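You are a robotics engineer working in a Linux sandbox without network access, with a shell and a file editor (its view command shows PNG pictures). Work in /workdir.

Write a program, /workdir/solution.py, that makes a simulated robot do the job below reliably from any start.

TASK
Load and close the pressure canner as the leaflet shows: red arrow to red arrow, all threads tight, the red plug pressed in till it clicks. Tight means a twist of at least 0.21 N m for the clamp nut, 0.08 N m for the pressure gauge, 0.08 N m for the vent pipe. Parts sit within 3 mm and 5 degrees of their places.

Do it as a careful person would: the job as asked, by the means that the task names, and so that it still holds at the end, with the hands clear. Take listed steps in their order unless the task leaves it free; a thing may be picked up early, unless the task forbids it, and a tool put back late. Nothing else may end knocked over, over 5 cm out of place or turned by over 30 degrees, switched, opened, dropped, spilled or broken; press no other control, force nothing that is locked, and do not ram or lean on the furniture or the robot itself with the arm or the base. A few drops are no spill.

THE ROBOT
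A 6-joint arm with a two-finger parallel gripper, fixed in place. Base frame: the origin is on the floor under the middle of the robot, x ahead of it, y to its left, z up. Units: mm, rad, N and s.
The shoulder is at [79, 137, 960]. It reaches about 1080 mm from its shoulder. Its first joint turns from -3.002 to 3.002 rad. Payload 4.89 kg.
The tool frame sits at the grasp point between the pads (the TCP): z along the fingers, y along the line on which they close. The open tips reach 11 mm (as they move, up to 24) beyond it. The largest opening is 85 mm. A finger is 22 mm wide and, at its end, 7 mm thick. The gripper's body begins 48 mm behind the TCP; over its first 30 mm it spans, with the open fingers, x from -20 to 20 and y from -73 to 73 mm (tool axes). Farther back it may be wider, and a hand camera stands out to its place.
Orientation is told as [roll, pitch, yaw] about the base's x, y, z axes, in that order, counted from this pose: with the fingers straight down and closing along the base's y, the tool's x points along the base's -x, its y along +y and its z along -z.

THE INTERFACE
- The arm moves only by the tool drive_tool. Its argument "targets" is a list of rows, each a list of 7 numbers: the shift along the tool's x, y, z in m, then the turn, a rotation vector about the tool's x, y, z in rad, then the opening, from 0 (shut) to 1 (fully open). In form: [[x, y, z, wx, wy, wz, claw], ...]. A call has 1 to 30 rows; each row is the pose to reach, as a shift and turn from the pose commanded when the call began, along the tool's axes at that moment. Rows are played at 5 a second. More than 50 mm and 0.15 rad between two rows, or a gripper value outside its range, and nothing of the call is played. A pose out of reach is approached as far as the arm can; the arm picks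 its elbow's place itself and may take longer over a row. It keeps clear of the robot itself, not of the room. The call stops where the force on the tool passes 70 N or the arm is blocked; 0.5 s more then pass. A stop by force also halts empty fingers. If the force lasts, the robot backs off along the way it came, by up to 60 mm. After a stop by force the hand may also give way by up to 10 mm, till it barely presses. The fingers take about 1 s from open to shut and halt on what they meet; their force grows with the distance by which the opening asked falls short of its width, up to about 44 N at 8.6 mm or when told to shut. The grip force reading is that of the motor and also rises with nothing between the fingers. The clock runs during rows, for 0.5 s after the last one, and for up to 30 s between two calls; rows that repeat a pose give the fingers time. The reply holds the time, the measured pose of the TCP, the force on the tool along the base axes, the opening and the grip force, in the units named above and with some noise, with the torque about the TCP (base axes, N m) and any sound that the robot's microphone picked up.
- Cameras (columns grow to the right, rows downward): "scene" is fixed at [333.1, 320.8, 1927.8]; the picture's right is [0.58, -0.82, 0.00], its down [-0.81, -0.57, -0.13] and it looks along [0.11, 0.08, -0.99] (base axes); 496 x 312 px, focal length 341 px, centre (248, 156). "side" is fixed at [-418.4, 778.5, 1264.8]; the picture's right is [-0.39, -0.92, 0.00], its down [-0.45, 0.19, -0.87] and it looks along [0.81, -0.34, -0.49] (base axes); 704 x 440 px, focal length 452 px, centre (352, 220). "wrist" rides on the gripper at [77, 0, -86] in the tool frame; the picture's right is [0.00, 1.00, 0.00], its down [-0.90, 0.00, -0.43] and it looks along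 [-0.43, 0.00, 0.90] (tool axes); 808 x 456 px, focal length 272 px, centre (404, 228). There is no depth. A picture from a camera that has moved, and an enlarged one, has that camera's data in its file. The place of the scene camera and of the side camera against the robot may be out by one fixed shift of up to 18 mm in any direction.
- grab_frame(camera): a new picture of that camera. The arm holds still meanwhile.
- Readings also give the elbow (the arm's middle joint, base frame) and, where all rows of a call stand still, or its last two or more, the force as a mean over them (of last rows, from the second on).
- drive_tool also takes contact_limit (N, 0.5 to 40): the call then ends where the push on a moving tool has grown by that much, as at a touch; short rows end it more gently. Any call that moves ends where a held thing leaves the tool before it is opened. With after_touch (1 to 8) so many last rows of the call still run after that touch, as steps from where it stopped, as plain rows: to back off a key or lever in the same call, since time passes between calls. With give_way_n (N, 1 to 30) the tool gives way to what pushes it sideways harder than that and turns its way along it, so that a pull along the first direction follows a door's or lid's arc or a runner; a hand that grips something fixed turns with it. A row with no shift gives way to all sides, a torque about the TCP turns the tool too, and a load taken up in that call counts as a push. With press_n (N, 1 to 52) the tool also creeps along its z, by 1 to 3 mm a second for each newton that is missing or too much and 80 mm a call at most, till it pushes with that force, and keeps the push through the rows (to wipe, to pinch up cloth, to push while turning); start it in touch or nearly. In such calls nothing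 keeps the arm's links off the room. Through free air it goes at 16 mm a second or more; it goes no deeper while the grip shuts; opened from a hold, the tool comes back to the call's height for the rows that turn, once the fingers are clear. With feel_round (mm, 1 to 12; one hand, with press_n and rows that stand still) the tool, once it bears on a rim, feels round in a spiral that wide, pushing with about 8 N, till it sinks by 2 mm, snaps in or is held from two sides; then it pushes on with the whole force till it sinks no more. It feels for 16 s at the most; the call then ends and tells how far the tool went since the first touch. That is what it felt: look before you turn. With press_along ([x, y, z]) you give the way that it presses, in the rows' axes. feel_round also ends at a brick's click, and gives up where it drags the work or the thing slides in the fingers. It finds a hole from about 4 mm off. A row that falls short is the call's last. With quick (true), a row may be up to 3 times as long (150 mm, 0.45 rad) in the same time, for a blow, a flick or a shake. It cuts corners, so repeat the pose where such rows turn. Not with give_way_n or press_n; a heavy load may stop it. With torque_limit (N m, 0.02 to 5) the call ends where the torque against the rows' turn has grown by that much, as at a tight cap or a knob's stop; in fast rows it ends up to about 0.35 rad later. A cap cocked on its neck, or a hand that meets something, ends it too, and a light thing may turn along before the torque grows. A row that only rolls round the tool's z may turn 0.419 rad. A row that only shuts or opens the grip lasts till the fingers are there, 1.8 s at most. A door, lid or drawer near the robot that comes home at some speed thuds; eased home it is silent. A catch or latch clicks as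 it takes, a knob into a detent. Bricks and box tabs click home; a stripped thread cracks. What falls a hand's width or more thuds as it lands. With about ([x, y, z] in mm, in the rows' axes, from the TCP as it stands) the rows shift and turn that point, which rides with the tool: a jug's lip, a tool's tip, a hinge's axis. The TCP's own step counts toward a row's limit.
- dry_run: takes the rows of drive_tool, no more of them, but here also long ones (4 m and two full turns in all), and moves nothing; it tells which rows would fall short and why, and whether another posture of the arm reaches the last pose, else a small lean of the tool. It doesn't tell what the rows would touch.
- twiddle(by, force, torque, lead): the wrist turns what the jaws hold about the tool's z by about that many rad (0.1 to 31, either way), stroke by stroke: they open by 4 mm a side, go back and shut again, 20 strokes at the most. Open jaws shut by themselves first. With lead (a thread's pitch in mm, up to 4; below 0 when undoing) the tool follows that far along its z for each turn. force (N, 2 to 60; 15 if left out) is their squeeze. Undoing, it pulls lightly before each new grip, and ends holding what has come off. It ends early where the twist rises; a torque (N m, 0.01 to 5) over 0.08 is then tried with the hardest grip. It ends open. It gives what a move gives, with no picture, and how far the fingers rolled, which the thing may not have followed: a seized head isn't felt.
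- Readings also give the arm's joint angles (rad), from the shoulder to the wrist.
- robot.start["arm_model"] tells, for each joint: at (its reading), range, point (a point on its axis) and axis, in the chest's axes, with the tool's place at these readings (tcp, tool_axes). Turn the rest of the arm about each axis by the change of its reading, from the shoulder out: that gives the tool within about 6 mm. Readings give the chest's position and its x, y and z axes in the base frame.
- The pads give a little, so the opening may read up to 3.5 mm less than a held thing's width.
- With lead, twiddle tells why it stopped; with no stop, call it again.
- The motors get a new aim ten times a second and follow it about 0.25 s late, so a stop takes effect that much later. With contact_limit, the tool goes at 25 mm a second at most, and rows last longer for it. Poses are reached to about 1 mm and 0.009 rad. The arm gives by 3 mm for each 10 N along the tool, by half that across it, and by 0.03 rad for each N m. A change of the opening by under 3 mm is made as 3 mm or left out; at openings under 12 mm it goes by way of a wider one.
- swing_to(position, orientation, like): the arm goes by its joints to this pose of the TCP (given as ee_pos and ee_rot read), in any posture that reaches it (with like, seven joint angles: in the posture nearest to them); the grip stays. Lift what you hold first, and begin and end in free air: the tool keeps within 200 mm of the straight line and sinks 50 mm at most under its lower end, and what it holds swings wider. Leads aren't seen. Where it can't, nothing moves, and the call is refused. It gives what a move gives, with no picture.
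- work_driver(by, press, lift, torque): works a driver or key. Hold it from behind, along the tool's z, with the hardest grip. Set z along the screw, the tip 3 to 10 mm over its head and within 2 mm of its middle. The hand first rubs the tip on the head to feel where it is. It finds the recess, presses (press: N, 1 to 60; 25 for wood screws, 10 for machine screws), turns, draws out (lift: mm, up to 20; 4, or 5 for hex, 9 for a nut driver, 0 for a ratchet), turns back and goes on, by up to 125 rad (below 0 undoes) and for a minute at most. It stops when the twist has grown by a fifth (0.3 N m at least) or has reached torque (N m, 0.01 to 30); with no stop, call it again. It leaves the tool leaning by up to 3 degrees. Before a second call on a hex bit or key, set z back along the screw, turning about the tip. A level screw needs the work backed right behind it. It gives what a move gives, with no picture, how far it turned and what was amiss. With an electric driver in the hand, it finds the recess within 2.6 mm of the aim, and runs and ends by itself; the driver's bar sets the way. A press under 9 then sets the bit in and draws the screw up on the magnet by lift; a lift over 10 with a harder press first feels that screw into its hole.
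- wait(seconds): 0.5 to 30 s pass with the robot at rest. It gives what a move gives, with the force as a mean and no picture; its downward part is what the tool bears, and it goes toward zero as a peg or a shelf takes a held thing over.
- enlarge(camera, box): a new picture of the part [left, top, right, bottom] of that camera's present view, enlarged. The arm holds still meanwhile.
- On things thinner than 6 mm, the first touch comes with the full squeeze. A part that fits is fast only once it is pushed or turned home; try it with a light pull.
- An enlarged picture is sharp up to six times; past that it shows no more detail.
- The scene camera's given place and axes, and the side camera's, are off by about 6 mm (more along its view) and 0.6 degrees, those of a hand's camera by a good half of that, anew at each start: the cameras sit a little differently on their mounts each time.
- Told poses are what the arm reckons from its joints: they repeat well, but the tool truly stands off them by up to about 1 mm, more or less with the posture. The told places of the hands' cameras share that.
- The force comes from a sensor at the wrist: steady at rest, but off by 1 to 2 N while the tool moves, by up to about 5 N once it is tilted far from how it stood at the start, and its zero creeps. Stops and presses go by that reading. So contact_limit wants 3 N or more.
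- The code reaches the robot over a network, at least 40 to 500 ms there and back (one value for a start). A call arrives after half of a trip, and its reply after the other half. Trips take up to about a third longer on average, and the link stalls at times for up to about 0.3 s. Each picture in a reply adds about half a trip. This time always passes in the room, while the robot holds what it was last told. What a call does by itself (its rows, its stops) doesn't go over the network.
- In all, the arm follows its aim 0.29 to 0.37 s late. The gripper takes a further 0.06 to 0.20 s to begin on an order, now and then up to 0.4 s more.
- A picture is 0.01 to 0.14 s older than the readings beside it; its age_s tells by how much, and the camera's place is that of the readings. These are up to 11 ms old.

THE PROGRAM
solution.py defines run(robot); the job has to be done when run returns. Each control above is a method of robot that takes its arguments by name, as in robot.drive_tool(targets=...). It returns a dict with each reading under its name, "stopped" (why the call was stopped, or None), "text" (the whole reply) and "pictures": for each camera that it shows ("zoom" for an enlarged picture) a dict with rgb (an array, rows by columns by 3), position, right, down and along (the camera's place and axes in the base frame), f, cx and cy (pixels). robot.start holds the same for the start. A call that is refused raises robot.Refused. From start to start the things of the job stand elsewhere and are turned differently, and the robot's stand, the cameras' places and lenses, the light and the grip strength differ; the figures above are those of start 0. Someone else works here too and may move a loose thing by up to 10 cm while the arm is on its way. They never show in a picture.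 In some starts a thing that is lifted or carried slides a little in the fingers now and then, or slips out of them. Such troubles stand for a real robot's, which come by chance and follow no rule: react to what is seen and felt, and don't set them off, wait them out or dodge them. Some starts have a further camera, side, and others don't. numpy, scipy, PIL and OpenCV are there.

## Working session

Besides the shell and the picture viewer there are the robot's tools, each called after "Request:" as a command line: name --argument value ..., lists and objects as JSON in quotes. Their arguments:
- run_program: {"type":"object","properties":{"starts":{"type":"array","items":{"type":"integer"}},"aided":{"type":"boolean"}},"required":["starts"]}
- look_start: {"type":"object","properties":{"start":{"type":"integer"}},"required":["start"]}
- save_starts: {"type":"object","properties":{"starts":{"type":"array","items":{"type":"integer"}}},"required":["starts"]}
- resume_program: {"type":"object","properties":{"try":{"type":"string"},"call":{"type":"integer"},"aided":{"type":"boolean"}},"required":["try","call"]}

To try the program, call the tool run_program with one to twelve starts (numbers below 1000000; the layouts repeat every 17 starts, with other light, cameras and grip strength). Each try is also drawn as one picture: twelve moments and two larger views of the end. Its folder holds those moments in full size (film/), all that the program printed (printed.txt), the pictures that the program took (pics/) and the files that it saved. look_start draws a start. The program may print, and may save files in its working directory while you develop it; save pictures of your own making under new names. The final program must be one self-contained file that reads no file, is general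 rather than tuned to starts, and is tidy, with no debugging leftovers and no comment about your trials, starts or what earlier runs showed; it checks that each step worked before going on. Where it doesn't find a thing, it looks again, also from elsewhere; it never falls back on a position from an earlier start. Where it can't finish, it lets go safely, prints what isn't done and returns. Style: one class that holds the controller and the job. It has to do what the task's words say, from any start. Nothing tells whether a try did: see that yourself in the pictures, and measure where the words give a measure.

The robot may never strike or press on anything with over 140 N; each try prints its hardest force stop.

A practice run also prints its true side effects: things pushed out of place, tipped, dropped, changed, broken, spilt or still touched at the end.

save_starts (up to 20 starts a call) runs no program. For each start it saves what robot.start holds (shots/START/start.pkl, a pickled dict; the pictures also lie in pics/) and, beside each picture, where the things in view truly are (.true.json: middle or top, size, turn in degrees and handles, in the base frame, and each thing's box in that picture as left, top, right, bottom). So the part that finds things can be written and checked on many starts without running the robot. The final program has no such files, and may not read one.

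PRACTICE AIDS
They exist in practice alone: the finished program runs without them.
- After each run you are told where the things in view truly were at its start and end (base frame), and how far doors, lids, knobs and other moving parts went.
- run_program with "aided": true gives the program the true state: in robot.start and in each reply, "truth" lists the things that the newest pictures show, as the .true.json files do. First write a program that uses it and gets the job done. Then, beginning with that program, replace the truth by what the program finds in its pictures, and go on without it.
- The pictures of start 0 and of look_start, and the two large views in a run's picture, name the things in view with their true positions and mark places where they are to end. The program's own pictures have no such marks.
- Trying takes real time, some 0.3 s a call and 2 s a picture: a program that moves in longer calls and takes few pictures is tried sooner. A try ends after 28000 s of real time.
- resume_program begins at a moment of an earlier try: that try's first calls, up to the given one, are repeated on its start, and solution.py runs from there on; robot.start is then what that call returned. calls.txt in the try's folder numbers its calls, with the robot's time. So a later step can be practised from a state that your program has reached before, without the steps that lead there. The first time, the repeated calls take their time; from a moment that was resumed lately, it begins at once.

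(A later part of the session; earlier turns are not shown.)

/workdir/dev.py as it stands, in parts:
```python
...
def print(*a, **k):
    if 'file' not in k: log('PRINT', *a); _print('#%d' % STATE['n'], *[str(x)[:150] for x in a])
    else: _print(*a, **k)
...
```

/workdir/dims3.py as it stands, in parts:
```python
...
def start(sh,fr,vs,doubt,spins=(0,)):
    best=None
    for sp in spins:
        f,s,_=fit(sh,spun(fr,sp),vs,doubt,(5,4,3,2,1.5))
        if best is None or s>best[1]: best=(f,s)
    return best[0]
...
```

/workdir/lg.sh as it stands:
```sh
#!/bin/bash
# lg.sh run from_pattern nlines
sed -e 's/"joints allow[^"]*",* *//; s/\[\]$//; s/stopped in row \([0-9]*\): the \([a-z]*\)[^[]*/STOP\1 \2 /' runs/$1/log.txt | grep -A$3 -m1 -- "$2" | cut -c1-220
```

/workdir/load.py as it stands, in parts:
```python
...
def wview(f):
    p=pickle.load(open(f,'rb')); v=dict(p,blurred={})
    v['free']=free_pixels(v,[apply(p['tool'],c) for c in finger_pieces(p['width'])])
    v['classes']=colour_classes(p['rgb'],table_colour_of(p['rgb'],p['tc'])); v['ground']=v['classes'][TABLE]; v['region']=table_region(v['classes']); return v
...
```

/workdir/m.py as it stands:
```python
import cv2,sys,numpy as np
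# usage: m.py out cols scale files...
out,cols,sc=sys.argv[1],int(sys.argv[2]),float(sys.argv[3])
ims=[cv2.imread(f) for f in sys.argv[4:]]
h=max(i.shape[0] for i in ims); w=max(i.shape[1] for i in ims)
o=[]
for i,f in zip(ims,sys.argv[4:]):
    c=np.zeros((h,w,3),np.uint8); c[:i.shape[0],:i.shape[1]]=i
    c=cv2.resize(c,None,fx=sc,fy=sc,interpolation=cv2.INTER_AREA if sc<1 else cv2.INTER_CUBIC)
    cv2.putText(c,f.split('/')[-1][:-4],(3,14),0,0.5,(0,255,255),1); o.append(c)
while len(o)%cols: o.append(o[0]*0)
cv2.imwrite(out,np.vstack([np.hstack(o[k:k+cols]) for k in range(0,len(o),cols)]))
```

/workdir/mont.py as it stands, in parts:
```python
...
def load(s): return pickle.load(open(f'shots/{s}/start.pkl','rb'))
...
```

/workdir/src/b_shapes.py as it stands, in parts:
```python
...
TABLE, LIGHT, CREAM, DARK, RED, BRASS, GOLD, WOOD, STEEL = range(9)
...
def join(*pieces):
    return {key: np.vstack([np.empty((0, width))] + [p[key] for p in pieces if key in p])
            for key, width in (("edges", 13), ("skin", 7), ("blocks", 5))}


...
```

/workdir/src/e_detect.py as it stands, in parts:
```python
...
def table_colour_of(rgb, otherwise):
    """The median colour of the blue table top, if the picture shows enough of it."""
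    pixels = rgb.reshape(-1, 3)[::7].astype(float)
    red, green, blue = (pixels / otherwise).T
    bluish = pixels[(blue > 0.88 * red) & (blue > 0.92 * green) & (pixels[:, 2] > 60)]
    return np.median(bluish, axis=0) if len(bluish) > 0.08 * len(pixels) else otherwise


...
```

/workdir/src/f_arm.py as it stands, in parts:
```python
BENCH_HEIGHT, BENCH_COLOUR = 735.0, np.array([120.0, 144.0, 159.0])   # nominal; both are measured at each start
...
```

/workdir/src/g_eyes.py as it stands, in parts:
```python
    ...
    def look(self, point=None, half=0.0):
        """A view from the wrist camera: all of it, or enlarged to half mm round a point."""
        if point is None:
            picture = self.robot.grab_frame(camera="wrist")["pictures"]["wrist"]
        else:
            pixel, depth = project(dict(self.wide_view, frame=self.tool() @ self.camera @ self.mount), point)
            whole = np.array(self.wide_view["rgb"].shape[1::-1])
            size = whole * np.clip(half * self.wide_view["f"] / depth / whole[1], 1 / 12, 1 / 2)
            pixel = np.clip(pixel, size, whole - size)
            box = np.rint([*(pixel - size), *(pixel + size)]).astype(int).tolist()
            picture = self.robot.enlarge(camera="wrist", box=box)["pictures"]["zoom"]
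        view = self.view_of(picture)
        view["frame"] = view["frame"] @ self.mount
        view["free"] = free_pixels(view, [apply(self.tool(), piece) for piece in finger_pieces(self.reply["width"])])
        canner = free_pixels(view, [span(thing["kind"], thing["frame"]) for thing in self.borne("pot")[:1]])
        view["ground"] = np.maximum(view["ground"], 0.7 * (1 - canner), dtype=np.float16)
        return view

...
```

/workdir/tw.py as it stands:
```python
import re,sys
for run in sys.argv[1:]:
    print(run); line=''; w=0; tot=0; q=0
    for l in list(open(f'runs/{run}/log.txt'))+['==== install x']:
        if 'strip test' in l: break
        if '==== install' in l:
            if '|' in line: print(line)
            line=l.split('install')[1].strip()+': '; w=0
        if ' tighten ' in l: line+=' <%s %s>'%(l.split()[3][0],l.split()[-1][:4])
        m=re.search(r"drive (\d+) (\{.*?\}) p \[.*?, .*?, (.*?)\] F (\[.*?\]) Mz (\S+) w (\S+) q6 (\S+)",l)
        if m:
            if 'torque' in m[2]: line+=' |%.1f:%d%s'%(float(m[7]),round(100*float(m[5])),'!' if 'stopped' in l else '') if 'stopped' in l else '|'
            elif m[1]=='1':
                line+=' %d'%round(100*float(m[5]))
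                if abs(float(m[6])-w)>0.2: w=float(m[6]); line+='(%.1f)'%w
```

Request:
run_program --starts '[20,22,24,27,28,40]' --aided true

```text
start 20: the program ran to its end; ended at 1815 s after 850 calls; force stops 0; side effects: none; picture: runs/012_start20/film.png
truly, at the start (base frame, mm): canner pot middle [466.0, 466.0, 800.0], turned -39.0 degrees; jar rack middle [677.0, 306.0, 779.0], turned -45.0 degrees; small relish jar middle [398.0, 303.0, 770.0], turned -41.0 degrees; small relish jar middle [583.0, 163.0, 770.0], turned 172.0 degrees; small relish jar middle [855.0, 83.0, 770.0], turned 137.0 degrees; small relish jar middle [735.0, 1.0, 770.0], turned -53.0 degrees; canner lid middle [293.0, 834.0, 761.0], turned 72.0 degrees; regulator weight middle [315.0, 374.0, 748.0], turned 27.0 degrees; clamp nut middle [167.0, 690.0, 743.0], turned 47.0 degrees; clamp nut middle [64.0, 690.0, 743.0], turned 121.0 degrees; clamp nut middle [150.0, 510.0, 743.0], turned -78.0 degrees; clamp nut middle [224.0, 539.0, 743.0], turned 17.0 degrees; pressure gauge middle [909.0, 196.0, 756.0], turned -13.0 degrees; vent pipe middle [603.0, 27.0, 745.0], turned 108.0 degrees; safety plug middle [629.0, -4.0, 746.0], turned -60.0 degrees; fittings holder middle [781.0, 202.0, 745.0], turned -45.0 degrees
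truly, at the end (base frame, mm): canner pot middle [465.0, 466.0, 800.0], turned -39.0 degrees; jar rack middle [473.0, 475.0, 785.0], turned -40.0 degrees; small relish jar middle [470.0, 528.0, 781.0], turned 17.0 degrees; small relish jar middle [422.0, 471.0, 781.0], turned -175.0 degrees; small relish jar middle [525.0, 480.0, 781.0], turned 149.0 degrees; small relish jar middle [478.0, 424.0, 781.0], turned -115.0 degrees; canner lid middle [472.0, 475.0, 859.0], turned -40.0 degrees; regulator weight middle [495.0, 415.0, 897.0], turned 10.0 degrees; clamp nut middle [484.0, 357.0, 858.0], turned -41.0 degrees; clamp nut middle [461.0, 594.0, 858.0], turned 54.0 degrees; clamp nut middle [591.0, 487.0, 858.0], turned -141.0 degrees; clamp nut middle [354.0, 464.0, 858.0], turned -34.0 degrees; pressure gauge middle [514.0, 524.0, 879.0], turned 84.0 degrees; vent pipe middle [494.0, 415.0, 880.0], turned -2.0 degrees; safety plug middle [409.0, 486.0, 868.0], turned -2.0 degrees; leaflet middle [781.0, 656.0, 868.0], turned -49.0 degrees
#849 The canner is loaded and closed.

start 22: the program ran to its end; ended at 1743 s after 858 calls; force stops 0; side effects: none; picture: runs/012_start22/film.png
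truly, at the start (base frame, mm): canner pot middle [519.0, 622.0, 800.0], turned -47.0 degrees; jar rack middle [659.0, 386.0, 779.0], turned -53.0 degrees; small relish jar middle [474.0, 319.0, 770.0], turned 62.0 degrees; small relish jar middle [588.0, 225.0, 770.0], turned 43.0 degrees; small relish jar middle [655.0, 172.0, 770.0], turned 102.0 degrees; small relish jar middle [974.0, 390.0, 770.0], turned -126.0 degrees; canner lid middle [285.0, 846.0, 761.0], turned -59.0 degrees; regulator weight middle [540.0, 283.0, 748.0], turned 141.0 degrees; clamp nut middle [252.0, 540.0, 743.0], turned 77.0 degrees; clamp nut middle [52.0, 740.0, 743.0], turned -69.0 degrees; clamp nut middle [408.0, 400.0, 743.0], turned 12.0 degrees; clamp nut middle [175.0, 640.0, 743.0], turned 110.0 degrees; pressure gauge middle [799.0, 180.0, 756.0], turned 41.0 degrees; vent pipe middle [917.0, 432.0, 745.0], turned 72.0 degrees; safety plug middle [763.0, 575.0, 746.0], turned 80.0 degrees
truly, at the end (base frame, mm): canner pot middle [517.0, 622.0, 800.0], turned -47.0 degrees; jar rack middle [526.0, 629.0, 785.0], turned -47.0 degrees; small relish jar middle [528.0, 681.0, 781.0], turned 112.0 degrees; small relish jar middle [473.0, 630.0, 781.0], turned 34.0 degrees; small relish jar middle [525.0, 578.0, 781.0], turned -177.0 degrees; small relish jar middle [578.0, 627.0, 781.0], turned -131.0 degrees; canner lid middle [526.0, 629.0, 859.0], turned -47.0 degrees; regulator weight middle [541.0, 567.0, 897.0], turned 161.0 degrees; clamp nut middle [521.0, 511.0, 858.0], turned 44.0 degrees; clamp nut middle [531.0, 748.0, 858.0], turned -123.0 degrees; clamp nut middle [645.0, 624.0, 858.0], turned -25.0 degrees; clamp nut middle [407.0, 635.0, 858.0], turned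 53.0 degrees; pressure gauge middle [573.0, 673.0, 879.0], turned 92.0 degrees; vent pipe middle [540.0, 567.0, 880.0], turned 158.0 degrees; safety plug middle [465.0, 648.0, 868.0], turned 100.0 degrees; leaflet middle [689.0, 890.0, 868.0], turned -50.0 degrees
#857 The canner is loaded and closed.

start 24: the program ran to its end; ended at 1158 s after 480 calls; force stops 0; side effects: none; picture: runs/012_start24/film.png
truly, at the start (base frame, mm): canner pot middle [622.0, 565.0, 800.0], turned -48.0 degrees; jar rack middle [821.0, 380.0, 779.0], turned 121.0 degrees; small relish jar middle [578.0, 356.0, 770.0], turned 42.0 degrees; small relish jar middle [598.0, 266.0, 770.0], turned 33.0 degrees; small relish jar middle [705.0, 226.0, 770.0], turned 123.0 degrees; small relish jar middle [913.0, 94.0, 770.0], turned -135.0 degrees; canner lid middle [378.0, 714.0, 761.0], turned -46.0 degrees; regulator weight middle [516.0, 320.0, 748.0], turned -176.0 degrees; clamp nut middle [275.0, 860.0, 743.0], turned -114.0 degrees; clamp nut middle [154.0, 791.0, 743.0], turned -176.0 degrees; clamp nut middle [206.0, 663.0, 743.0], turned -120.0 degrees; clamp nut middle [502.0, 424.0, 743.0], turned -118.0 degrees; pressure gauge middle [978.0, 207.0, 756.0], turned 75.0 degrees; vent pipe middle [1020.0, 263.0, 745.0], turned 81.0 degrees; safety plug middle [643.0, 310.0, 746.0], turned 138.0 degrees
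truly, at the end (base frame, mm): canner pot middle [622.0, 565.0, 800.0], turned -48.0 degrees; jar rack middle [630.0, 573.0, 785.0], turned 132.0 degrees; small relish jar middle [578.0, 576.0, 781.0], turned 32.0 degrees; small relish jar middle [633.0, 624.0, 781.0], turned 83.0 degrees; small relish jar middle [627.0, 521.0, 781.0], turned 158.0 degrees; small relish jar middle [682.0, 570.0, 781.0], turned -131.0 degrees; canner lid middle [378.0, 714.0, 761.0], turned -46.0 degrees; regulator weight middle [516.0, 320.0, 748.0], turned -176.0 degrees; clamp nut middle [275.0, 860.0, 743.0], turned -114.0 degrees; clamp nut middle [154.0, 791.0, 743.0], turned -176.0 degrees; clamp nut middle [206.0, 663.0, 743.0], turned -120.0 degrees; clamp nut middle [502.0, 424.0, 743.0], turned -118.0 degrees; pressure gauge middle [978.0, 207.0, 756.0], turned 75.0 degrees; vent pipe middle [1020.0, 263.0, 745.0], turned 81.0 degrees; safety plug middle [643.0, 310.0, 746.0], turned 138.0 degrees; fittings holder middle [887.0, 237.0, 745.0], turned -45.0 degrees
#183 Trying again: the lid is not to be found.
#216 Trying again: the lid is not to be found.
#248 Trying again: the lid is not to be found.
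#280 Trying again: the lid is not to be found.
#314 Trying again: the lid is not to be found.
#347 Trying again: the lid is not to be found.
#379 Trying again: the lid is not to be found.
#412 Trying again: the lid is not to be found.
#445 Trying again: the lid is not to be found.
#479 Trying again: the lid is not to be found.
#479 Stopped: a step went wrong ten times. Not done: lid, nut, pipe, gauge, plug, weight.

start 27: the program ran to its end; ended at 1578 s after 893 calls; force stops 0; side effects: none; picture: runs/012_start27/film.png
truly, at the start (base frame, mm): canner pot middle [554.0, 568.0, 800.0], turned -41.0 degrees; jar rack middle [803.0, 386.0, 779.0], turned -47.0 degrees; small relish jar middle [664.0, 285.0, 770.0], turned 156.0 degrees; small relish jar middle [784.0, 214.0, 770.0], turned 136.0 degrees; small relish jar middle [890.0, 137.0, 770.0], turned -151.0 degrees; small relish jar middle [1044.0, 250.0, 770.0], turned 118.0 degrees; canner lid middle [398.0, 813.0, 761.0], turned 126.0 degrees; regulator weight middle [733.0, 626.0, 748.0], turned -30.0 degrees; clamp nut middle [291.0, 653.0, 743.0], turned 128.0 degrees; clamp nut middle [454.0, 411.0, 743.0], turned -41.0 degrees; clamp nut middle [227.0, 709.0, 743.0], turned 72.0 degrees; clamp nut middle [338.0, 528.0, 743.0], turned 101.0 degrees; pressure gauge middle [955.0, 338.0, 768.0], turned -38.0 degrees; vent pipe middle [1019.0, 357.0, 745.0], turned 95.0 degrees; safety plug middle [914.0, 221.0, 746.0], turned -3.0 degrees
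truly, at the end (base frame, mm): canner pot middle [553.0, 567.0, 800.0], turned -42.0 degrees; jar rack middle [563.0, 577.0, 785.0], turned -42.0 degrees; small relish jar middle [560.0, 629.0, 781.0], turned -134.0 degrees; small relish jar middle [512.0, 573.0, 781.0], turned 146.0 degrees; small relish jar middle [566.0, 526.0, 781.0], turned -50.0 degrees; small relish jar middle [616.0, 580.0, 781.0], turned 113.0 degrees; canner lid middle [561.0, 575.0, 859.0], turned -41.0 degrees; regulator weight middle [733.0, 626.0, 748.0], turned -30.0 degrees; clamp nut middle [680.0, 583.0, 858.0], turned 67.0 degrees; clamp nut middle [554.0, 695.0, 858.0], turned -67.0 degrees; clamp nut middle [442.0, 569.0, 858.0], turned 12.0 degrees; clamp nut middle [568.0, 457.0, 858.0], turned 32.0 degrees; pressure gauge middle [955.0, 338.0, 768.0], turned -38.0 degrees; vent pipe middle [1019.0, 357.0, 745.0], turned 95.0 degrees; safety plug middle [914.0, 221.0, 746.0], turned -3.0 degrees
#892 Stopped: the nuts do not stay tight. Not done: nut, pipe, gauge, plug, weight.

start 28: the program ran to its end; ended at 1826 s after 799 calls; force stops 0; side effects: none; picture: runs/012_start28/film.png
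truly, at the start (base frame, mm): canner pot middle [467.0, 534.0, 800.0], turned -42.0 degrees; jar rack middle [701.0, 340.0, 779.0], turned -40.0 degrees; small relish jar middle [529.0, 303.0, 770.0], turned -60.0 degrees; small relish jar middle [638.0, 202.0, 770.0], turned -51.0 degrees; small relish jar middle [713.0, 123.0, 770.0], turned -52.0 degrees; small relish jar middle [901.0, 113.0, 770.0], turned -132.0 degrees; canner lid middle [290.0, 823.0, 761.0], turned 120.0 degrees; regulator weight middle [343.0, 419.0, 748.0], turned -35.0 degrees; clamp nut middle [227.0, 556.0, 743.0], turned -67.0 degrees; clamp nut middle [155.0, 569.0, 743.0], turned -179.0 degrees; clamp nut middle [114.0, 631.0, 743.0], turned 40.0 degrees; clamp nut middle [282.0, 447.0, 743.0], turned -16.0 degrees; pressure gauge middle [987.0, 349.0, 751.0], turned 102.0 degrees; vent pipe middle [804.0, 432.0, 745.0], turned 112.0 degrees; safety plug middle [535.0, 153.0, 746.0], turned 136.0 degrees
truly, at the end (base frame, mm): canner pot middle [468.0, 535.0, 800.0], turned -42.0 degrees; jar rack middle [476.0, 544.0, 785.0], turned -43.0 degrees; small relish jar middle [474.0, 597.0, 781.0], turned 9.0 degrees; small relish jar middle [424.0, 543.0, 781.0], turned -56.0 degrees; small relish jar middle [479.0, 493.0, 781.0], turned 36.0 degrees; small relish jar middle [528.0, 547.0, 781.0], turned -122.0 degrees; canner lid middle [476.0, 543.0, 859.0], turned -43.0 degrees; regulator weight middle [496.0, 482.0, 897.0], turned -39.0 degrees; clamp nut middle [470.0, 663.0, 858.0], turned -129.0 degrees; clamp nut middle [357.0, 538.0, 858.0], turned 123.0 degrees; clamp nut middle [481.0, 425.0, 858.0], turned -36.0 degrees; clamp nut middle [594.0, 550.0, 858.0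], turned -70.0 degrees; pressure gauge middle [519.0, 590.0, 879.0], turned 85.0 degrees; vent pipe middle [495.0, 482.0, 880.0], turned -140.0 degrees; safety plug middle [414.0, 557.0, 868.0], turned 176.0 degrees; leaflet middle [725.0, 734.0, 868.0], turned -40.0 degrees
#798 The canner is loaded and closed.

start 40: the program ran to its end; ended at 1698 s after 786 calls; force stops 0; side effects: none; picture: runs/012_start40/film.png
truly, at the start (base frame, mm): canner pot middle [402.0, 575.0, 800.0], turned -137.0 degrees; jar rack middle [572.0, 391.0, 779.0], turned -42.0 degrees; small relish jar middle [448.0, 311.0, 770.0], turned -36.0 degrees; small relish jar middle [296.0, 387.0, 770.0], turned -81.0 degrees; small relish jar middle [699.0, 108.0, 770.0], turned 43.0 degrees; small relish jar middle [487.0, 171.0, 770.0], turned -68.0 degrees; canner lid middle [154.0, 831.0, 761.0], turned 51.0 degrees; regulator weight middle [253.0, 455.0, 748.0], turned -81.0 degrees; clamp nut middle [-57.0, 731.0, 743.0], turned 106.0 degrees; clamp nut middle [265.0, 718.0, 743.0], turned 5.0 degrees; clamp nut middle [95.0, 649.0, 743.0], turned -41.0 degrees; clamp nut middle [191.0, 538.0, 743.0], turned -36.0 degrees; pressure gauge middle [730.0, 182.0, 756.0], turned 121.0 degrees; vent pipe middle [761.0, 236.0, 745.0], turned 164.0 degrees; safety plug middle [407.0, 226.0, 746.0], turned 75.0 degrees; fittings holder middle [711.0, 272.0, 745.0], turned -45.0 degrees
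truly, at the end (base frame, mm): canner pot middle [403.0, 576.0, 800.0], turned -138.0 degrees; jar rack middle [411.0, 567.0, 785.0], turned -47.0 degrees; small relish jar middle [408.0, 515.0, 781.0], turned 14.0 degrees; small relish jar middle [412.0, 618.0, 781.0], turned -46.0 degrees; small relish jar middle [462.0, 566.0, 781.0], turned 49.0 degrees; small relish jar middle [359.0, 570.0, 781.0], turned -62.0 degrees; canner lid middle [412.0, 568.0, 859.0], turned -138.0 degrees; regulator weight middle [350.0, 554.0, 897.0], turned -76.0 degrees; clamp nut middle [529.0, 562.0, 858.0], turned 0.0 degrees; clamp nut middle [292.0, 572.0, 858.0], turned -49.0 degrees; clamp nut middle [416.0, 686.0, 858.0], turned -82.0 degrees; clamp nut middle [405.0, 448.0, 858.0], turned -99.0 degrees; pressure gauge middle [455.0, 521.0, 879.0], turned 117.0 degrees; vent pipe middle [349.0, 554.0, 880.0], turned -129.0 degrees; safety plug middle [431.0, 629.0, 868.0], turned 110.0 degrees; leaflet middle [649.0, 712.0, 868.0], turned -47.0 degrees
#47 Trying again: the rack slipped out of the fingers.
#785 The canner is loaded and closed.
```

```bash
cd /workdir; python tw.py 012_start27 012_start20 012_start22 012_start28 012_start40 | sed 's/<T/\n   <T/g' | awk '/^   <T/{printf "%s", $0; next}{printf "\n%s", $0}' | cut -c1-1500; grep screwed runs/012_start27/log.txt | awk '{printf "%s%s:%s ", $4,$5,$7}'
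```

```text
012_start27
nut 0: |||||| |1.3:-8! 10(30.0) 8 9 14    <T 0.09>
nut 1:  |2.2:1! 4(30.4) 3 3 4 3 1 3 4 3 3 3 3 3 <F 0.09>||||| |1.8:-9! 15(30.0)    <T 0.09>
nut 2: |||||| |1.4:-11! 13(30.0) 17    <T 0.10>
nut 3: |||||| |1.2:-7! 12(30.0) 12 16    <T 0.10> 24(30.4) 18 30 32    <T 0.19> 18(30.0) 13 19 18(30.4) 29    <T 0.18> 19(30.0) 24 13(30.4) 18 21 32    <T 0.22> 23 17 21 27 35    <T 0.24> 34 33 47 54(30.8) 56 48(31.2) 43 17(31.6) 41 37 30 25 21(31.2) 3(30.8) <F 0.24> |-2.6:-7! 66    <T 0.41> 39(30.4) 41 38 38 55 57    <T 0.39> 47 33 56 42 40 55(30.8)    <T 0.34> 44(30.4) 45 40 46 53 57    <T 0.33> 49(31.2) 44 44(31.6) 40 39 31 32 24 21(31.2) 8(30.8) 46(30.0) 61(30.4)    <T 0.40> 48(31.2) 48 44(31.6) 33 40 35 30 26 19(31.2) 8(30.8) 49(30.4) 64    <T 0.42> 46(31.2) 41(31.6) 37 36 32 29 24 16(31.2) 6(30.4) 56    <T 0.34> 49(30.8) 45(31.2) 46 39(31.6) 40 37 34 29 24 20(31.2) 5(30.8) 55(30.4)    <T 0.33> 57(30.8)    <T 0.40> 56 57    <T 0.37> 51 44(31.2) 45 39(31.6) 41 37 34 28 25 17(31.2) 19(30.4) 64    <T 0.42> 52(30.8) 48(31.2) 43 46 43(31.6) 37 37 33 29 18 13(31.2) 31(30.4) 51 52 58(30.8)    <T 0.44> 47(31.2) 42(31.6) 38 39 37 31 25 20(31.2) 8(30.8) 45(30.0) 63(30.4)    <T 0.41> 47(31.2) 37(31.6) 41 38 35 29 26 20(31.2) 6(30.8) 48(30.4) 63    <T 0.39> 50(31.2) 45 36 31(31.6) 37 29 26 22(31.2) 5(30.8) 38(30.4) 52 51(30.8) 56    <T 0.39> 49(31.2) 42(31.6) 40 37 36 32 26 23 12(30.8) 36(30.4) 51 51(30.8) 55    <T 0.44> 56 51 46(31.2) 45 42(31.6) 39 36 34 29 24 17(31.2) 25(30.4) 60    <T 0.45> 49(31.2) 47 45 41(31.6) 35 36 33 29 24 16(31.2) 17(30.4) 60    <T 0.47> 48(31.2) 39(31.6) 37 34 32 27 20 13(31.2) 26(30.4) 56    <T 0.42> 45(31.2) 43(31.6) 37 36 32 27 18 17(31.2) 5(30.4) 51 
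012_start20
nut 0: |||||| |1.2:-6! 9(29.9) 9 10 10 12 13 15    <T 0.09>
nut 1: |||||| |1.5:-8! 9(30.4) 16    <T 0.09>
nut 2: |||||| |1.2:-10! 11(30.4) 12 14    <T 0.09>
nut 3: |||||| |1.3:-11! 10(30.4) 11 11 17    <T 0.08> 32(29.9)    <T 0.19> 19(30.4) 23 21(29.9) 26 27(30.4) 31    <T 0.22> 14 25 28 19 36    <T 0.21> 19 27 20 26 30 37    <T 0.26> 34 41 33 38 59    <T 0.34> 48 41 39 53 51 58    <T 0.36> 40 47 46 45 58    <T 0.41> 45 51 57    <T 0.34> 60    <T 0.47> 71(30.8)    <T 0.47> 67    <T 0.47> 63(30.4)    <T 0.42>
pipe 0: ||| |1.0:-16! 13(20.7) 14 43    <T 0.39>
gauge 0: ||| |0.4:-7! 8(44.9) 10 10 11 12 13 14 14 78    <T 0.77>
012_start22
nut 0: |||||| |1.4:-15! 11(30.4) 11 15    <T 0.08>
nut 1: |||||| |1.3:-10! 7(30.4) 9 10 11 16    <T 0.08>
nut 2: |||||| |1.3:-12! 9(30.4) 9 13    <T 0.08>
nut 3: |||||| |1.2:-10! 8(29.9) 9 10 15    <T 0.09> 39(30.4)    <T 0.19> 19 17 27 21 29 39    <T 0.21> 16 21 21(29.9) 26 33    <T 0.19> 22(30.4) 23 26 29 34 30    <T 0.18> 40 37 55    <T 0.38> 42 44 54    <T 0.34> 35 41 45 49 54    <T 0.40> 48 46 48 58    <T 0.42>
gauge 0: ||| |0.2:-4! 6(44.5) 7 8 10 9 12 11 12 13 42    <T 0.38>
pipe 0: ||| |1.5:-16! 14(20.8) 38    <T 0.31>
012_start28
nut 0: |||||| |1.3:-6! 10(30.3) 10 10 11 14    <T 0.09>
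nut 1: |||||| |1.2:-6! 7(29.9) 9 10 12 16    <T 0.09>
nut 2: |||||| |1.3:-10! 14(30.3)    <T 0.09>
nut 3: |||||| |1.3:-12! 14(30.3) 17 16    <T 0.10> 26 23 34 21 37 32    <T 0.24> 15(29.9) 26 31(30.3) 23 25 24 29 36    <T 0.25> 18(29.9) 23 26 30 33(30.3)    <T 0.25> 26 25 28 31 37    <T 0.24> 39 59    <T 0.45> 55 60 45 61(30.9)    <T 0.39> 41(30.3) 45 46 54 48 62    <T 0.43> 46 55 49 61    <T 0.39> 69(30.9)    <T 0.47> 73    <T 0.41> 69(30.3)    <T 0.48> 65(30.9)    <T 0.37>
pipe 0: ||| |0.3:-10! 15(20.7) 15 15 38    <T 0.36>
gauge 0: ||| |0.8:-7! 8(44.9) 10 12 12 15 15 14 15 55    <T 0.54>
012_start40
nut 0: |||||| |1.2:-10! 8(30.1) 9 10 11 12 15    <T 0.08>
nut 1: |||||| |1.1:-9! 12(30.4)    <T 0.08>
nut 2: |||||| |1.3:-7! 8(30.4) 10 12    <T 0.08>
nut 3: |||||| |1.3:-10! 12(30.4) 17    <T 0.11> 36    <T 0.19> 16 18 24 25 26 31 35    <T 0.24> 25 25 23 32 26 41    <T 0.27> 24 27 25 33    <T 0.21> 43 51 43 41 49 58    <T 0.44> 47 49 52 33 63    <T 0.35> 40 52 50 53 60    <T 0.42> 42 45 48 47 50 39 50 62(30.7)    <T 0.45> 69(30.4)    <T 0.43> 68    <T 0.43> 70    <T 0.56> 77(30.7)    <T 0.50>
gauge 0: ||| |0.4:3! 7(44.8) 6 8 11 12 12 14 15 15 14 37    <T 0.41>
pipe 0: ||| |0.4:-11! 16(20.8) 17 14 46    <T 0.41>
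nut0:37.85 nut1:37.80 nut2:37.84 nut3:37.83 nut0:0.17 nut1:0.22 nut2:0.25 nut3:0.21 nut0:0.95 nut1:0.26 nut2:0.27 nut3:0.26 nut0:0.64 nut1:0.67 nut2:0.60 nut3:0.64 nut0:0.06 nut1:0.12 nut2:0.67 nut3:0.74 nut0:0.61 nut1:0.61 nut2:0.71 nut3:0.67 nut0:0.66 nut1:0.66 nut2:0.60 nut3:0.62 
```

```bash
cd /workdir && ./lg.sh 012_start40 "install rack" 24; grep -v "drive\|height over" runs/012_start24/log.txt | cut -c1-520 | sed -n '1,2p;/install lid/,$p' | head -10; sed -n 43,50p runs/012_start40/calls.txt
```

```text
  73.0 #35 ==== install rack 0
 113.7 #40 register rack 0.81 [573 392 735] t0 ERR [1.  0.9 0.2] tilt 0/0 yaw 47/-42
 113.7 #40 plan lean 0 tilt 0 roll -0.1 w 22 open 44 at [ 0.   0.  92.3]
 119.5 #43 pregrasp sup 0.91 d [ 0.   0.1 -0.1] tilt 0.0 dyaw -3.5 col 0.58 ERR [1.1 1.  0.1] tilt 0/0 yaw 47/-42
 124.8 #45    drive 8 {'contact_limit': 6} p [573.0, 391.9, 827.6] F [0.3, 0.0, 0.3] Mz -0.01 w 43.2 q6 -0.133  
 126.8 #46 picked w 22.1
 129.0 #47    drive 7 {} p [572.5, 391.6, 992.6] F [0.0, 0.0, -0.6] Mz -0.05 w 0.0 q6 -0.133 STOP7 held ['heard: thud']
 129.0 #47 PRINT Trying again: the rack slipped out of the fingers.
 132.2 #49 ==== install rack 0
 140.8 #54 register rack 0.65 [571 392 735] t0 ERR [0.4 0.8 0.3] tilt 0/0 yaw 47/-43
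 149.0 #59 register rack 0.82 [572 392 735] t0 ERR [0.6 0.5 0.5] tilt 0/0 yaw 47/-43
 149.0 #59 plan lean 0 tilt 0 roll -0.4 w 22 open 44 at [ 0.   0.  92.3]
 154.3 #62 pregrasp sup 0.92 d [ 0.2  0.4 -0.2] tilt 0.0 dyaw 3.5 col 0.66 ERR [0.8 0.9 0.2] tilt 0/0 yaw 47/-43
 159.6 #64    drive 8 {'contact_limit': 6} p [571.9, 392.0, 827.6] F [-0.2, -0.3, 0.5] Mz 0.01 w 43.2 q6 -0.372  
 161.5 #65 picked w 22.1
 165.8 #68 hold sup 0.90 d [-0.3 -0.1  6. ] tilt 0.1 dyaw -0.0 moved [-0.3 -0.1 -0. ] ERR [0.7 0.9 0.4] tilt 0/0 yaw 43/-47
 165.8 #68 refit None True sup 0.88 d [ 0.3 -0.4  0.7] tilt 0.0 dyaw -0.0 ERR [ 1.1 -0.4  0.7] tilt 0/0 yaw -136/-137
 165.8 #68 refit pot True sup 0.88 d [ 0.1 -0.1  0.1] tilt 0.0 dyaw -0.0 ERR [ 1.2 -0.5  0.8] tilt 0/0 yaw -136/-137
 170.7 #71 hold sup 0.91 d [ 0.  -0.1  5.5] tilt 0.0 dyaw -0.0 moved [-0.  -0.2 -0.5] ERR [0.3 0.8 0.4] tilt 0/0 yaw 43/-47
 181.7 #73    drive 23 {'contact_limit': 6} p [411.0, 566.7, 834.0] F [-0.3, -0.1, -1.7] Mz 0.0 w 22.1 q6 0.061 STOP23 force 
 181.7 #73    height over seat -0.9 off [-0.44  0.23]
 187.1 #77 inspect sup 0.93 d [-0.3  0.4 -0.5] tilt 0.1 dyaw 0.3 ERR [0.7 0.6 1. ] tilt 0/0 yaw 43/-47
 187.1 #77 ==== install jar 0
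 196.5 #82 register jar 0.72 [297 388 735] t0 ERR [ 0.5  0.7 -0.2] tilt 0/0 yaw 0/-81
 196.5 #82 plan lean 0 tilt 0 roll -0.1 w 49 open 71 at [ 0.   0.  75.3]
  63.5 #33 calib [2.1  1.33 5.72] [-4.05  1.08  1.09] tz 734.8 sup 1.00 d [-2.4 -6.2  4.5] tilt 0.0 dyaw -0.1 ERR [ 0.7 -1.5 -0.2] tilt 0/0 yaw -47/-48
  63.5 #33 register plug 0.82 [643 309 734] t0; weight 0.74 [517 318 735] t0; holder 0.65 [884 231 734] t0; rack 0.64 [821 377 735] t0; jar 0.62 [597 266 733] t0; gauge 0.60 [978 204 735] t0; jar 0.58 [913  92 733] t0; jar 0.48 [577 356 733] t0; jar 0.44 [704 225 733] t0; pipe 0.37 [1024  264  739] t60; nut 0.37 [502 423 734] t0; gauge 0.25 [691 276 738] t50; gauge 0.21 [564 312 737] t49 
 331.5 #152 ==== install lid 0
 340.2 #157 register  
 340.2 #157 register  
 355.6 #163 register  
 366.2 #168 register  
 366.2 #168 register  
 382.6 #173 register  
 393.1 #178 register  
43 119.8 s grab_frame
44 121.7 s drive_tool
45 124.8 s drive_tool
46 126.8 s drive_tool
47 129.0 s drive_tool
48 130.5 s drive_tool
49 132.2 s drive_tool
50 134.8 s drive_tool
```

```bash
cd /workdir && cat > vw.py <<'E'
# vw.py run cols scale first last  -> v/m.png
from load import *
import sys
run,cols,sc,a,b=sys.argv[1:6]
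fs=[f for f in sorted(glob.glob(f'runs/{run}/w*.pkl'),key=lambda f:int(f.split('/w')[-1][:-4])) if int(a)<=int(f.split('/w')[-1][:-4])<=int(b)]
outs=[]
for f in fs:
    p=pickle.load(open(f,'rb')); o='v/%s.png'%f.split('/')[-1][:-4]; cv2.imwrite(o,p['rgb'][:,:,::-1]); outs.append(o)
os.system(f'python m.py v/m.png {cols} {sc} '+' '.join(outs)); os.system('rm '+' '.join(outs))
E
python vw.py 012_start24 3 0.7 0 22
```

```text
(no output)
```

View /workdir/v/m.png

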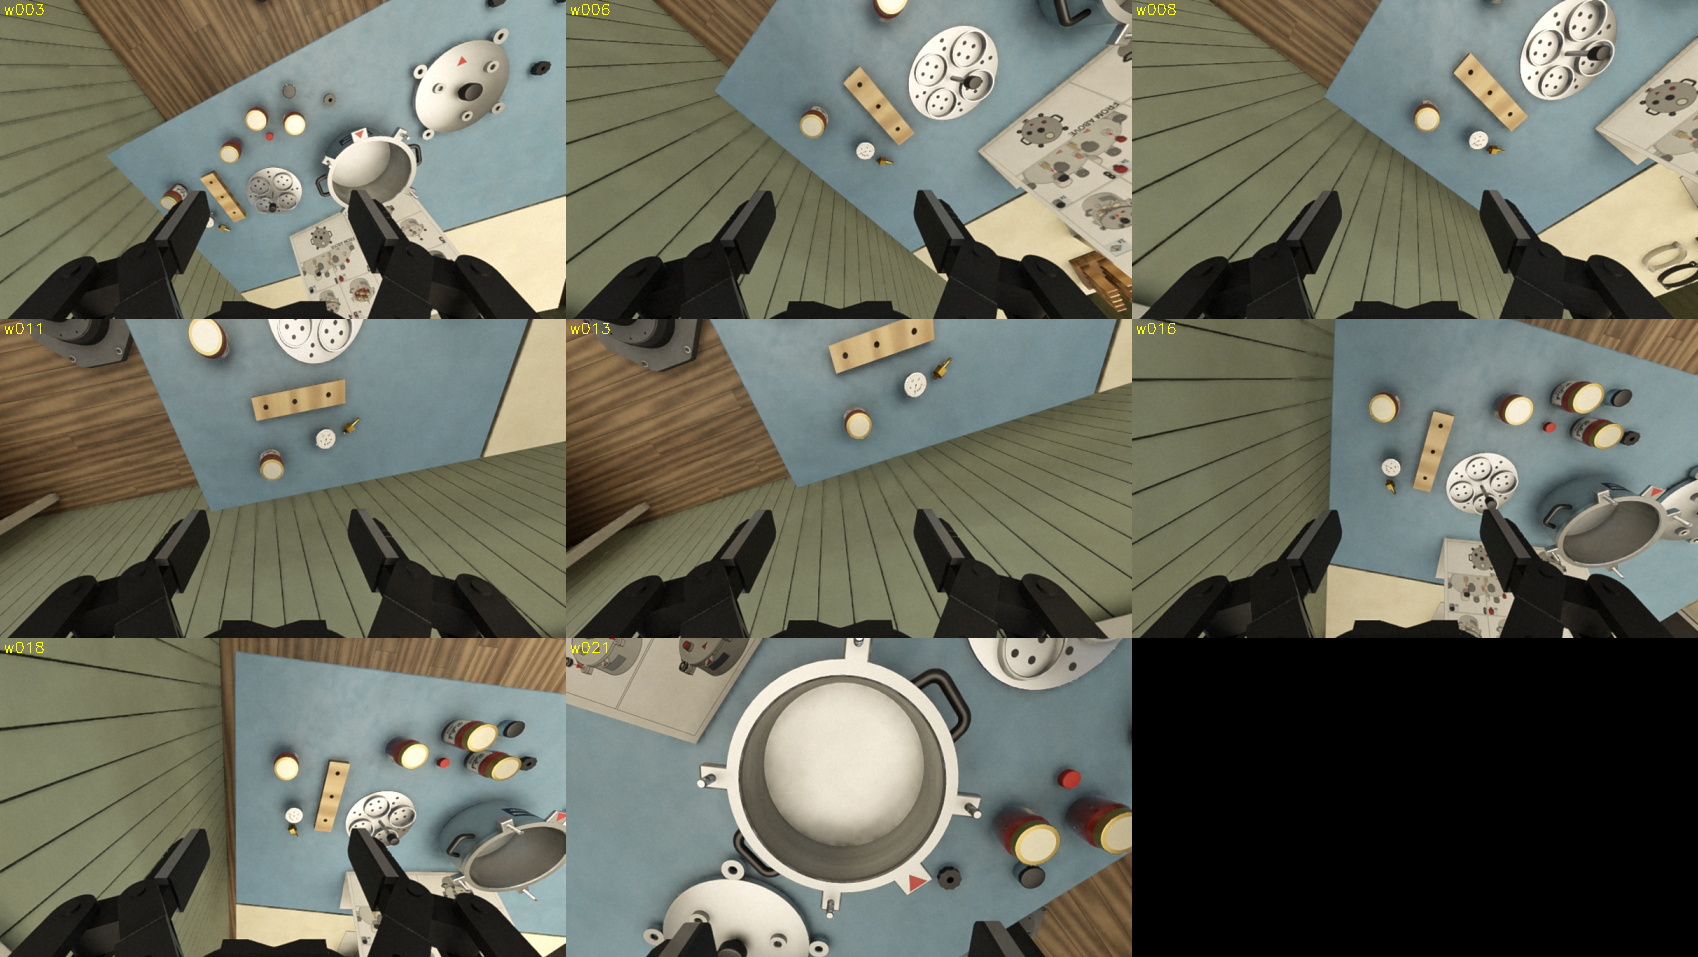

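```bash
cd /workdir && cat > t9.py <<'E'
from load import *
S=pickle.load(open('runs/012_start24/s033_rack0.pkl','rb'))
print(np.array(S['survey_points']), S['table_colour'], S['hub'])
v=wview('runs/012_start24/w003.pkl'); print(v['frame'], table_colour_of(v['rgb'],BENCH_COLOUR))
cv2.imwrite('v/a00.png',v['rgb'][:,:,::-1]); cv2.imwrite('v/a01.png',np.dstack([v['classes'][TABLE]*255,v['region']*100,v['region']*0]).astype(np.uint8))
print(v['rgb'][300,80],v['rgb'][200,300],v['rgb'][200,780])
E
python t9.py; ls runs/012_start24/pics | head -5; python m.py v/m.png 2 0.8 v/a00.png v/a01.png; ls shots
```

```text
[[893.94 164.94 735.  ]
 [907.54  65.93 735.  ]] [128. 146. 147.] [ 60.1   0.  960.1]
[[  -0.33    0.85    0.41  470.2 ]
 [   0.94    0.3     0.14  284.3 ]
 [  -0.      0.43   -0.9  1244.7 ]
 [   0.      0.      0.      1.  ]] [120. 144. 159.]
[125 126  95] [128 151 155] [144 168 170]
000_scene.json
000_scene.png
000_side.json
000_side.png
000_wrist.json
0
1
10
11
12
13
14
15
16
2
3
4
5
6
7
8
9
```

View /workdir/v/m.png

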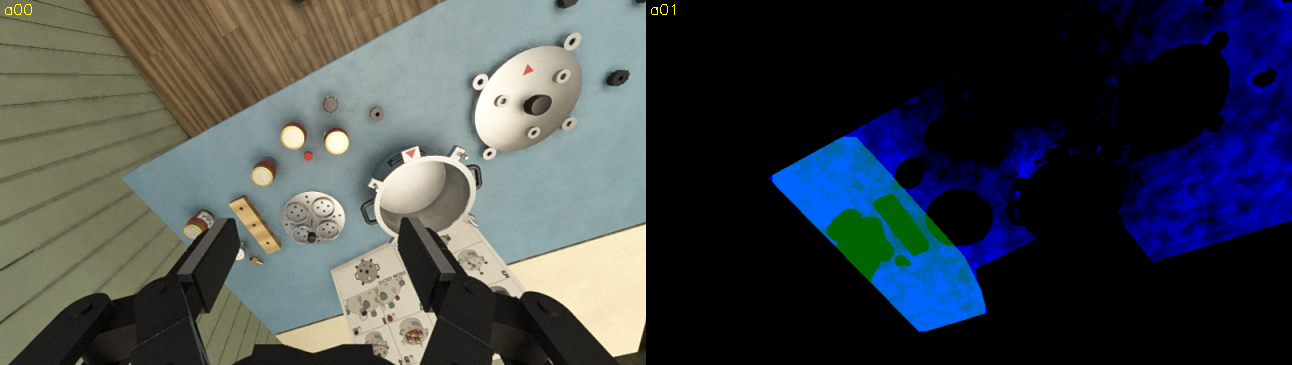

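Request:
save_starts --starts '[24,100,101,102,103,104,105,106,107,108,109,110,111,112,113,114,115,116,117,118]'

```text
shots/24: start.pkl, pics/000_scene.true.json, pics/000_wrist.true.json, pics/000_side.true.json
shots/100: start.pkl, pics/000_scene.true.json, pics/000_wrist.true.json, pics/000_side.true.json
shots/101: start.pkl, pics/000_scene.true.json, pics/000_wrist.true.json, pics/000_side.true.json
shots/102: start.pkl, pics/000_scene.true.json, pics/000_wrist.true.json, pics/000_side.true.json
shots/103: start.pkl, pics/000_scene.true.json, pics/000_wrist.true.json, pics/000_side.true.json
shots/104: start.pkl, pics/000_scene.true.json, pics/000_wrist.true.json, pics/000_side.true.json
shots/105: start.pkl, pics/000_scene.true.json, pics/000_wrist.true.json, pics/000_side.true.json
shots/106: start.pkl, pics/000_scene.true.json, pics/000_wrist.true.json, pics/000_side.true.json
shots/107: start.pkl, pics/000_scene.true.json, pics/000_wrist.true.json, pics/000_side.true.json
shots/108: start.pkl, pics/000_scene.true.json, pics/000_wrist.true.json, pics/000_side.true.json
shots/109: start.pkl, pics/000_scene.true.json, pics/000_wrist.true.json, pics/000_side.true.json
shots/110: start.pkl, pics/000_scene.true.json, pics/000_wrist.true.json, pics/000_side.true.json
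shots/111: start.pkl, pics/000_scene.true.json, pics/000_wrist.true.json, pics/000_side.true.json
shots/112: start.pkl, pics/000_scene.true.json, pics/000_wrist.true.json, pics/000_side.true.json
shots/113: start.pkl, pics/000_scene.true.json, pics/000_wrist.true.json, pics/000_side.true.json
shots/114: start.pkl, pics/000_scene.true.json, pics/000_wrist.true.json, pics/000_side.true.json
shots/115: start.pkl, pics/000_scene.true.json, pics/000_wrist.true.json, pics/000_side.true.json
shots/116: start.pkl, pics/000_scene.true.json, pics/000_wrist.true.json, pics/000_side.true.json
shots/117: start.pkl, pics/000_scene.true.json, pics/000_wrist.true.json, pics/000_side.true.json
shots/118: start.pkl, pics/000_scene.true.json, pics/000_wrist.true.json, pics/000_side.true.json
```

Request:
save_starts --starts '[200,201,202,203,204,205,206,207,208,209,210,211,212,213,214,215,216,217,218,219]'

```text
shots/200: start.pkl, pics/000_scene.true.json, pics/000_wrist.true.json, pics/000_side.true.json
shots/201: start.pkl, pics/000_scene.true.json, pics/000_wrist.true.json, pics/000_side.true.json
shots/202: start.pkl, pics/000_scene.true.json, pics/000_wrist.true.json, pics/000_side.true.json
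shots/203: start.pkl, pics/000_scene.true.json, pics/000_wrist.true.json, pics/000_side.true.json
shots/204: start.pkl, pics/000_scene.true.json, pics/000_wrist.true.json, pics/000_side.true.json
shots/205: start.pkl, pics/000_scene.true.json, pics/000_wrist.true.json, pics/000_side.true.json
shots/206: start.pkl, pics/000_scene.true.json, pics/000_wrist.true.json, pics/000_side.true.json
shots/207: start.pkl, pics/000_scene.true.json, pics/000_wrist.true.json, pics/000_side.true.json
shots/208: start.pkl, pics/000_scene.true.json, pics/000_wrist.true.json, pics/000_side.true.json
shots/209: start.pkl, pics/000_scene.true.json, pics/000_wrist.true.json, pics/000_side.true.json
shots/210: start.pkl, pics/000_scene.true.json, pics/000_wrist.true.json, pics/000_side.true.json
shots/211: start.pkl, pics/000_scene.true.json, pics/000_wrist.true.json, pics/000_side.true.json
shots/212: start.pkl, pics/000_scene.true.json, pics/000_wrist.true.json, pics/000_side.true.json
shots/213: start.pkl, pics/000_scene.true.json, pics/000_wrist.true.json, pics/000_side.true.json
shots/214: start.pkl, pics/000_scene.true.json, pics/000_wrist.true.json, pics/000_side.true.json
shots/215: start.pkl, pics/000_scene.true.json, pics/000_wrist.true.json, pics/000_side.true.json
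shots/216: start.pkl, pics/000_scene.true.json, pics/000_wrist.true.json, pics/000_side.true.json
shots/217: start.pkl, pics/000_scene.true.json, pics/000_wrist.true.json, pics/000_side.true.json
shots/218: start.pkl, pics/000_scene.true.json, pics/000_wrist.true.json, pics/000_side.true.json
shots/219: start.pkl, pics/000_scene.true.json, pics/000_wrist.true.json, pics/000_side.true.json
```

```bash
cd /workdir && cat > t10.py <<'E'
from load import *
ns=[24]+list(range(100,119))+list(range(200,220))
for cam,sz in (('wrist',(323,182)),('scene',(290,182))):
    ims=[]
    for n in ns:
        p=pickle.load(open(f'shots/{n}/start.pkl','rb'))['pictures'][cam]
        im=cv2.resize(p['rgb'][:,:,::-1],sz,interpolation=cv2.INTER_AREA); cv2.putText(im,str(n),(2,12),0,0.45,(0,0,255),1); ims.append(im)
    cv2.imwrite(f'v/{cam}.png',np.vstack([np.hstack(ims[k:k+5]) for k in range(0,40,5)]))
E
python t10.py
```

```text
(no output)
```

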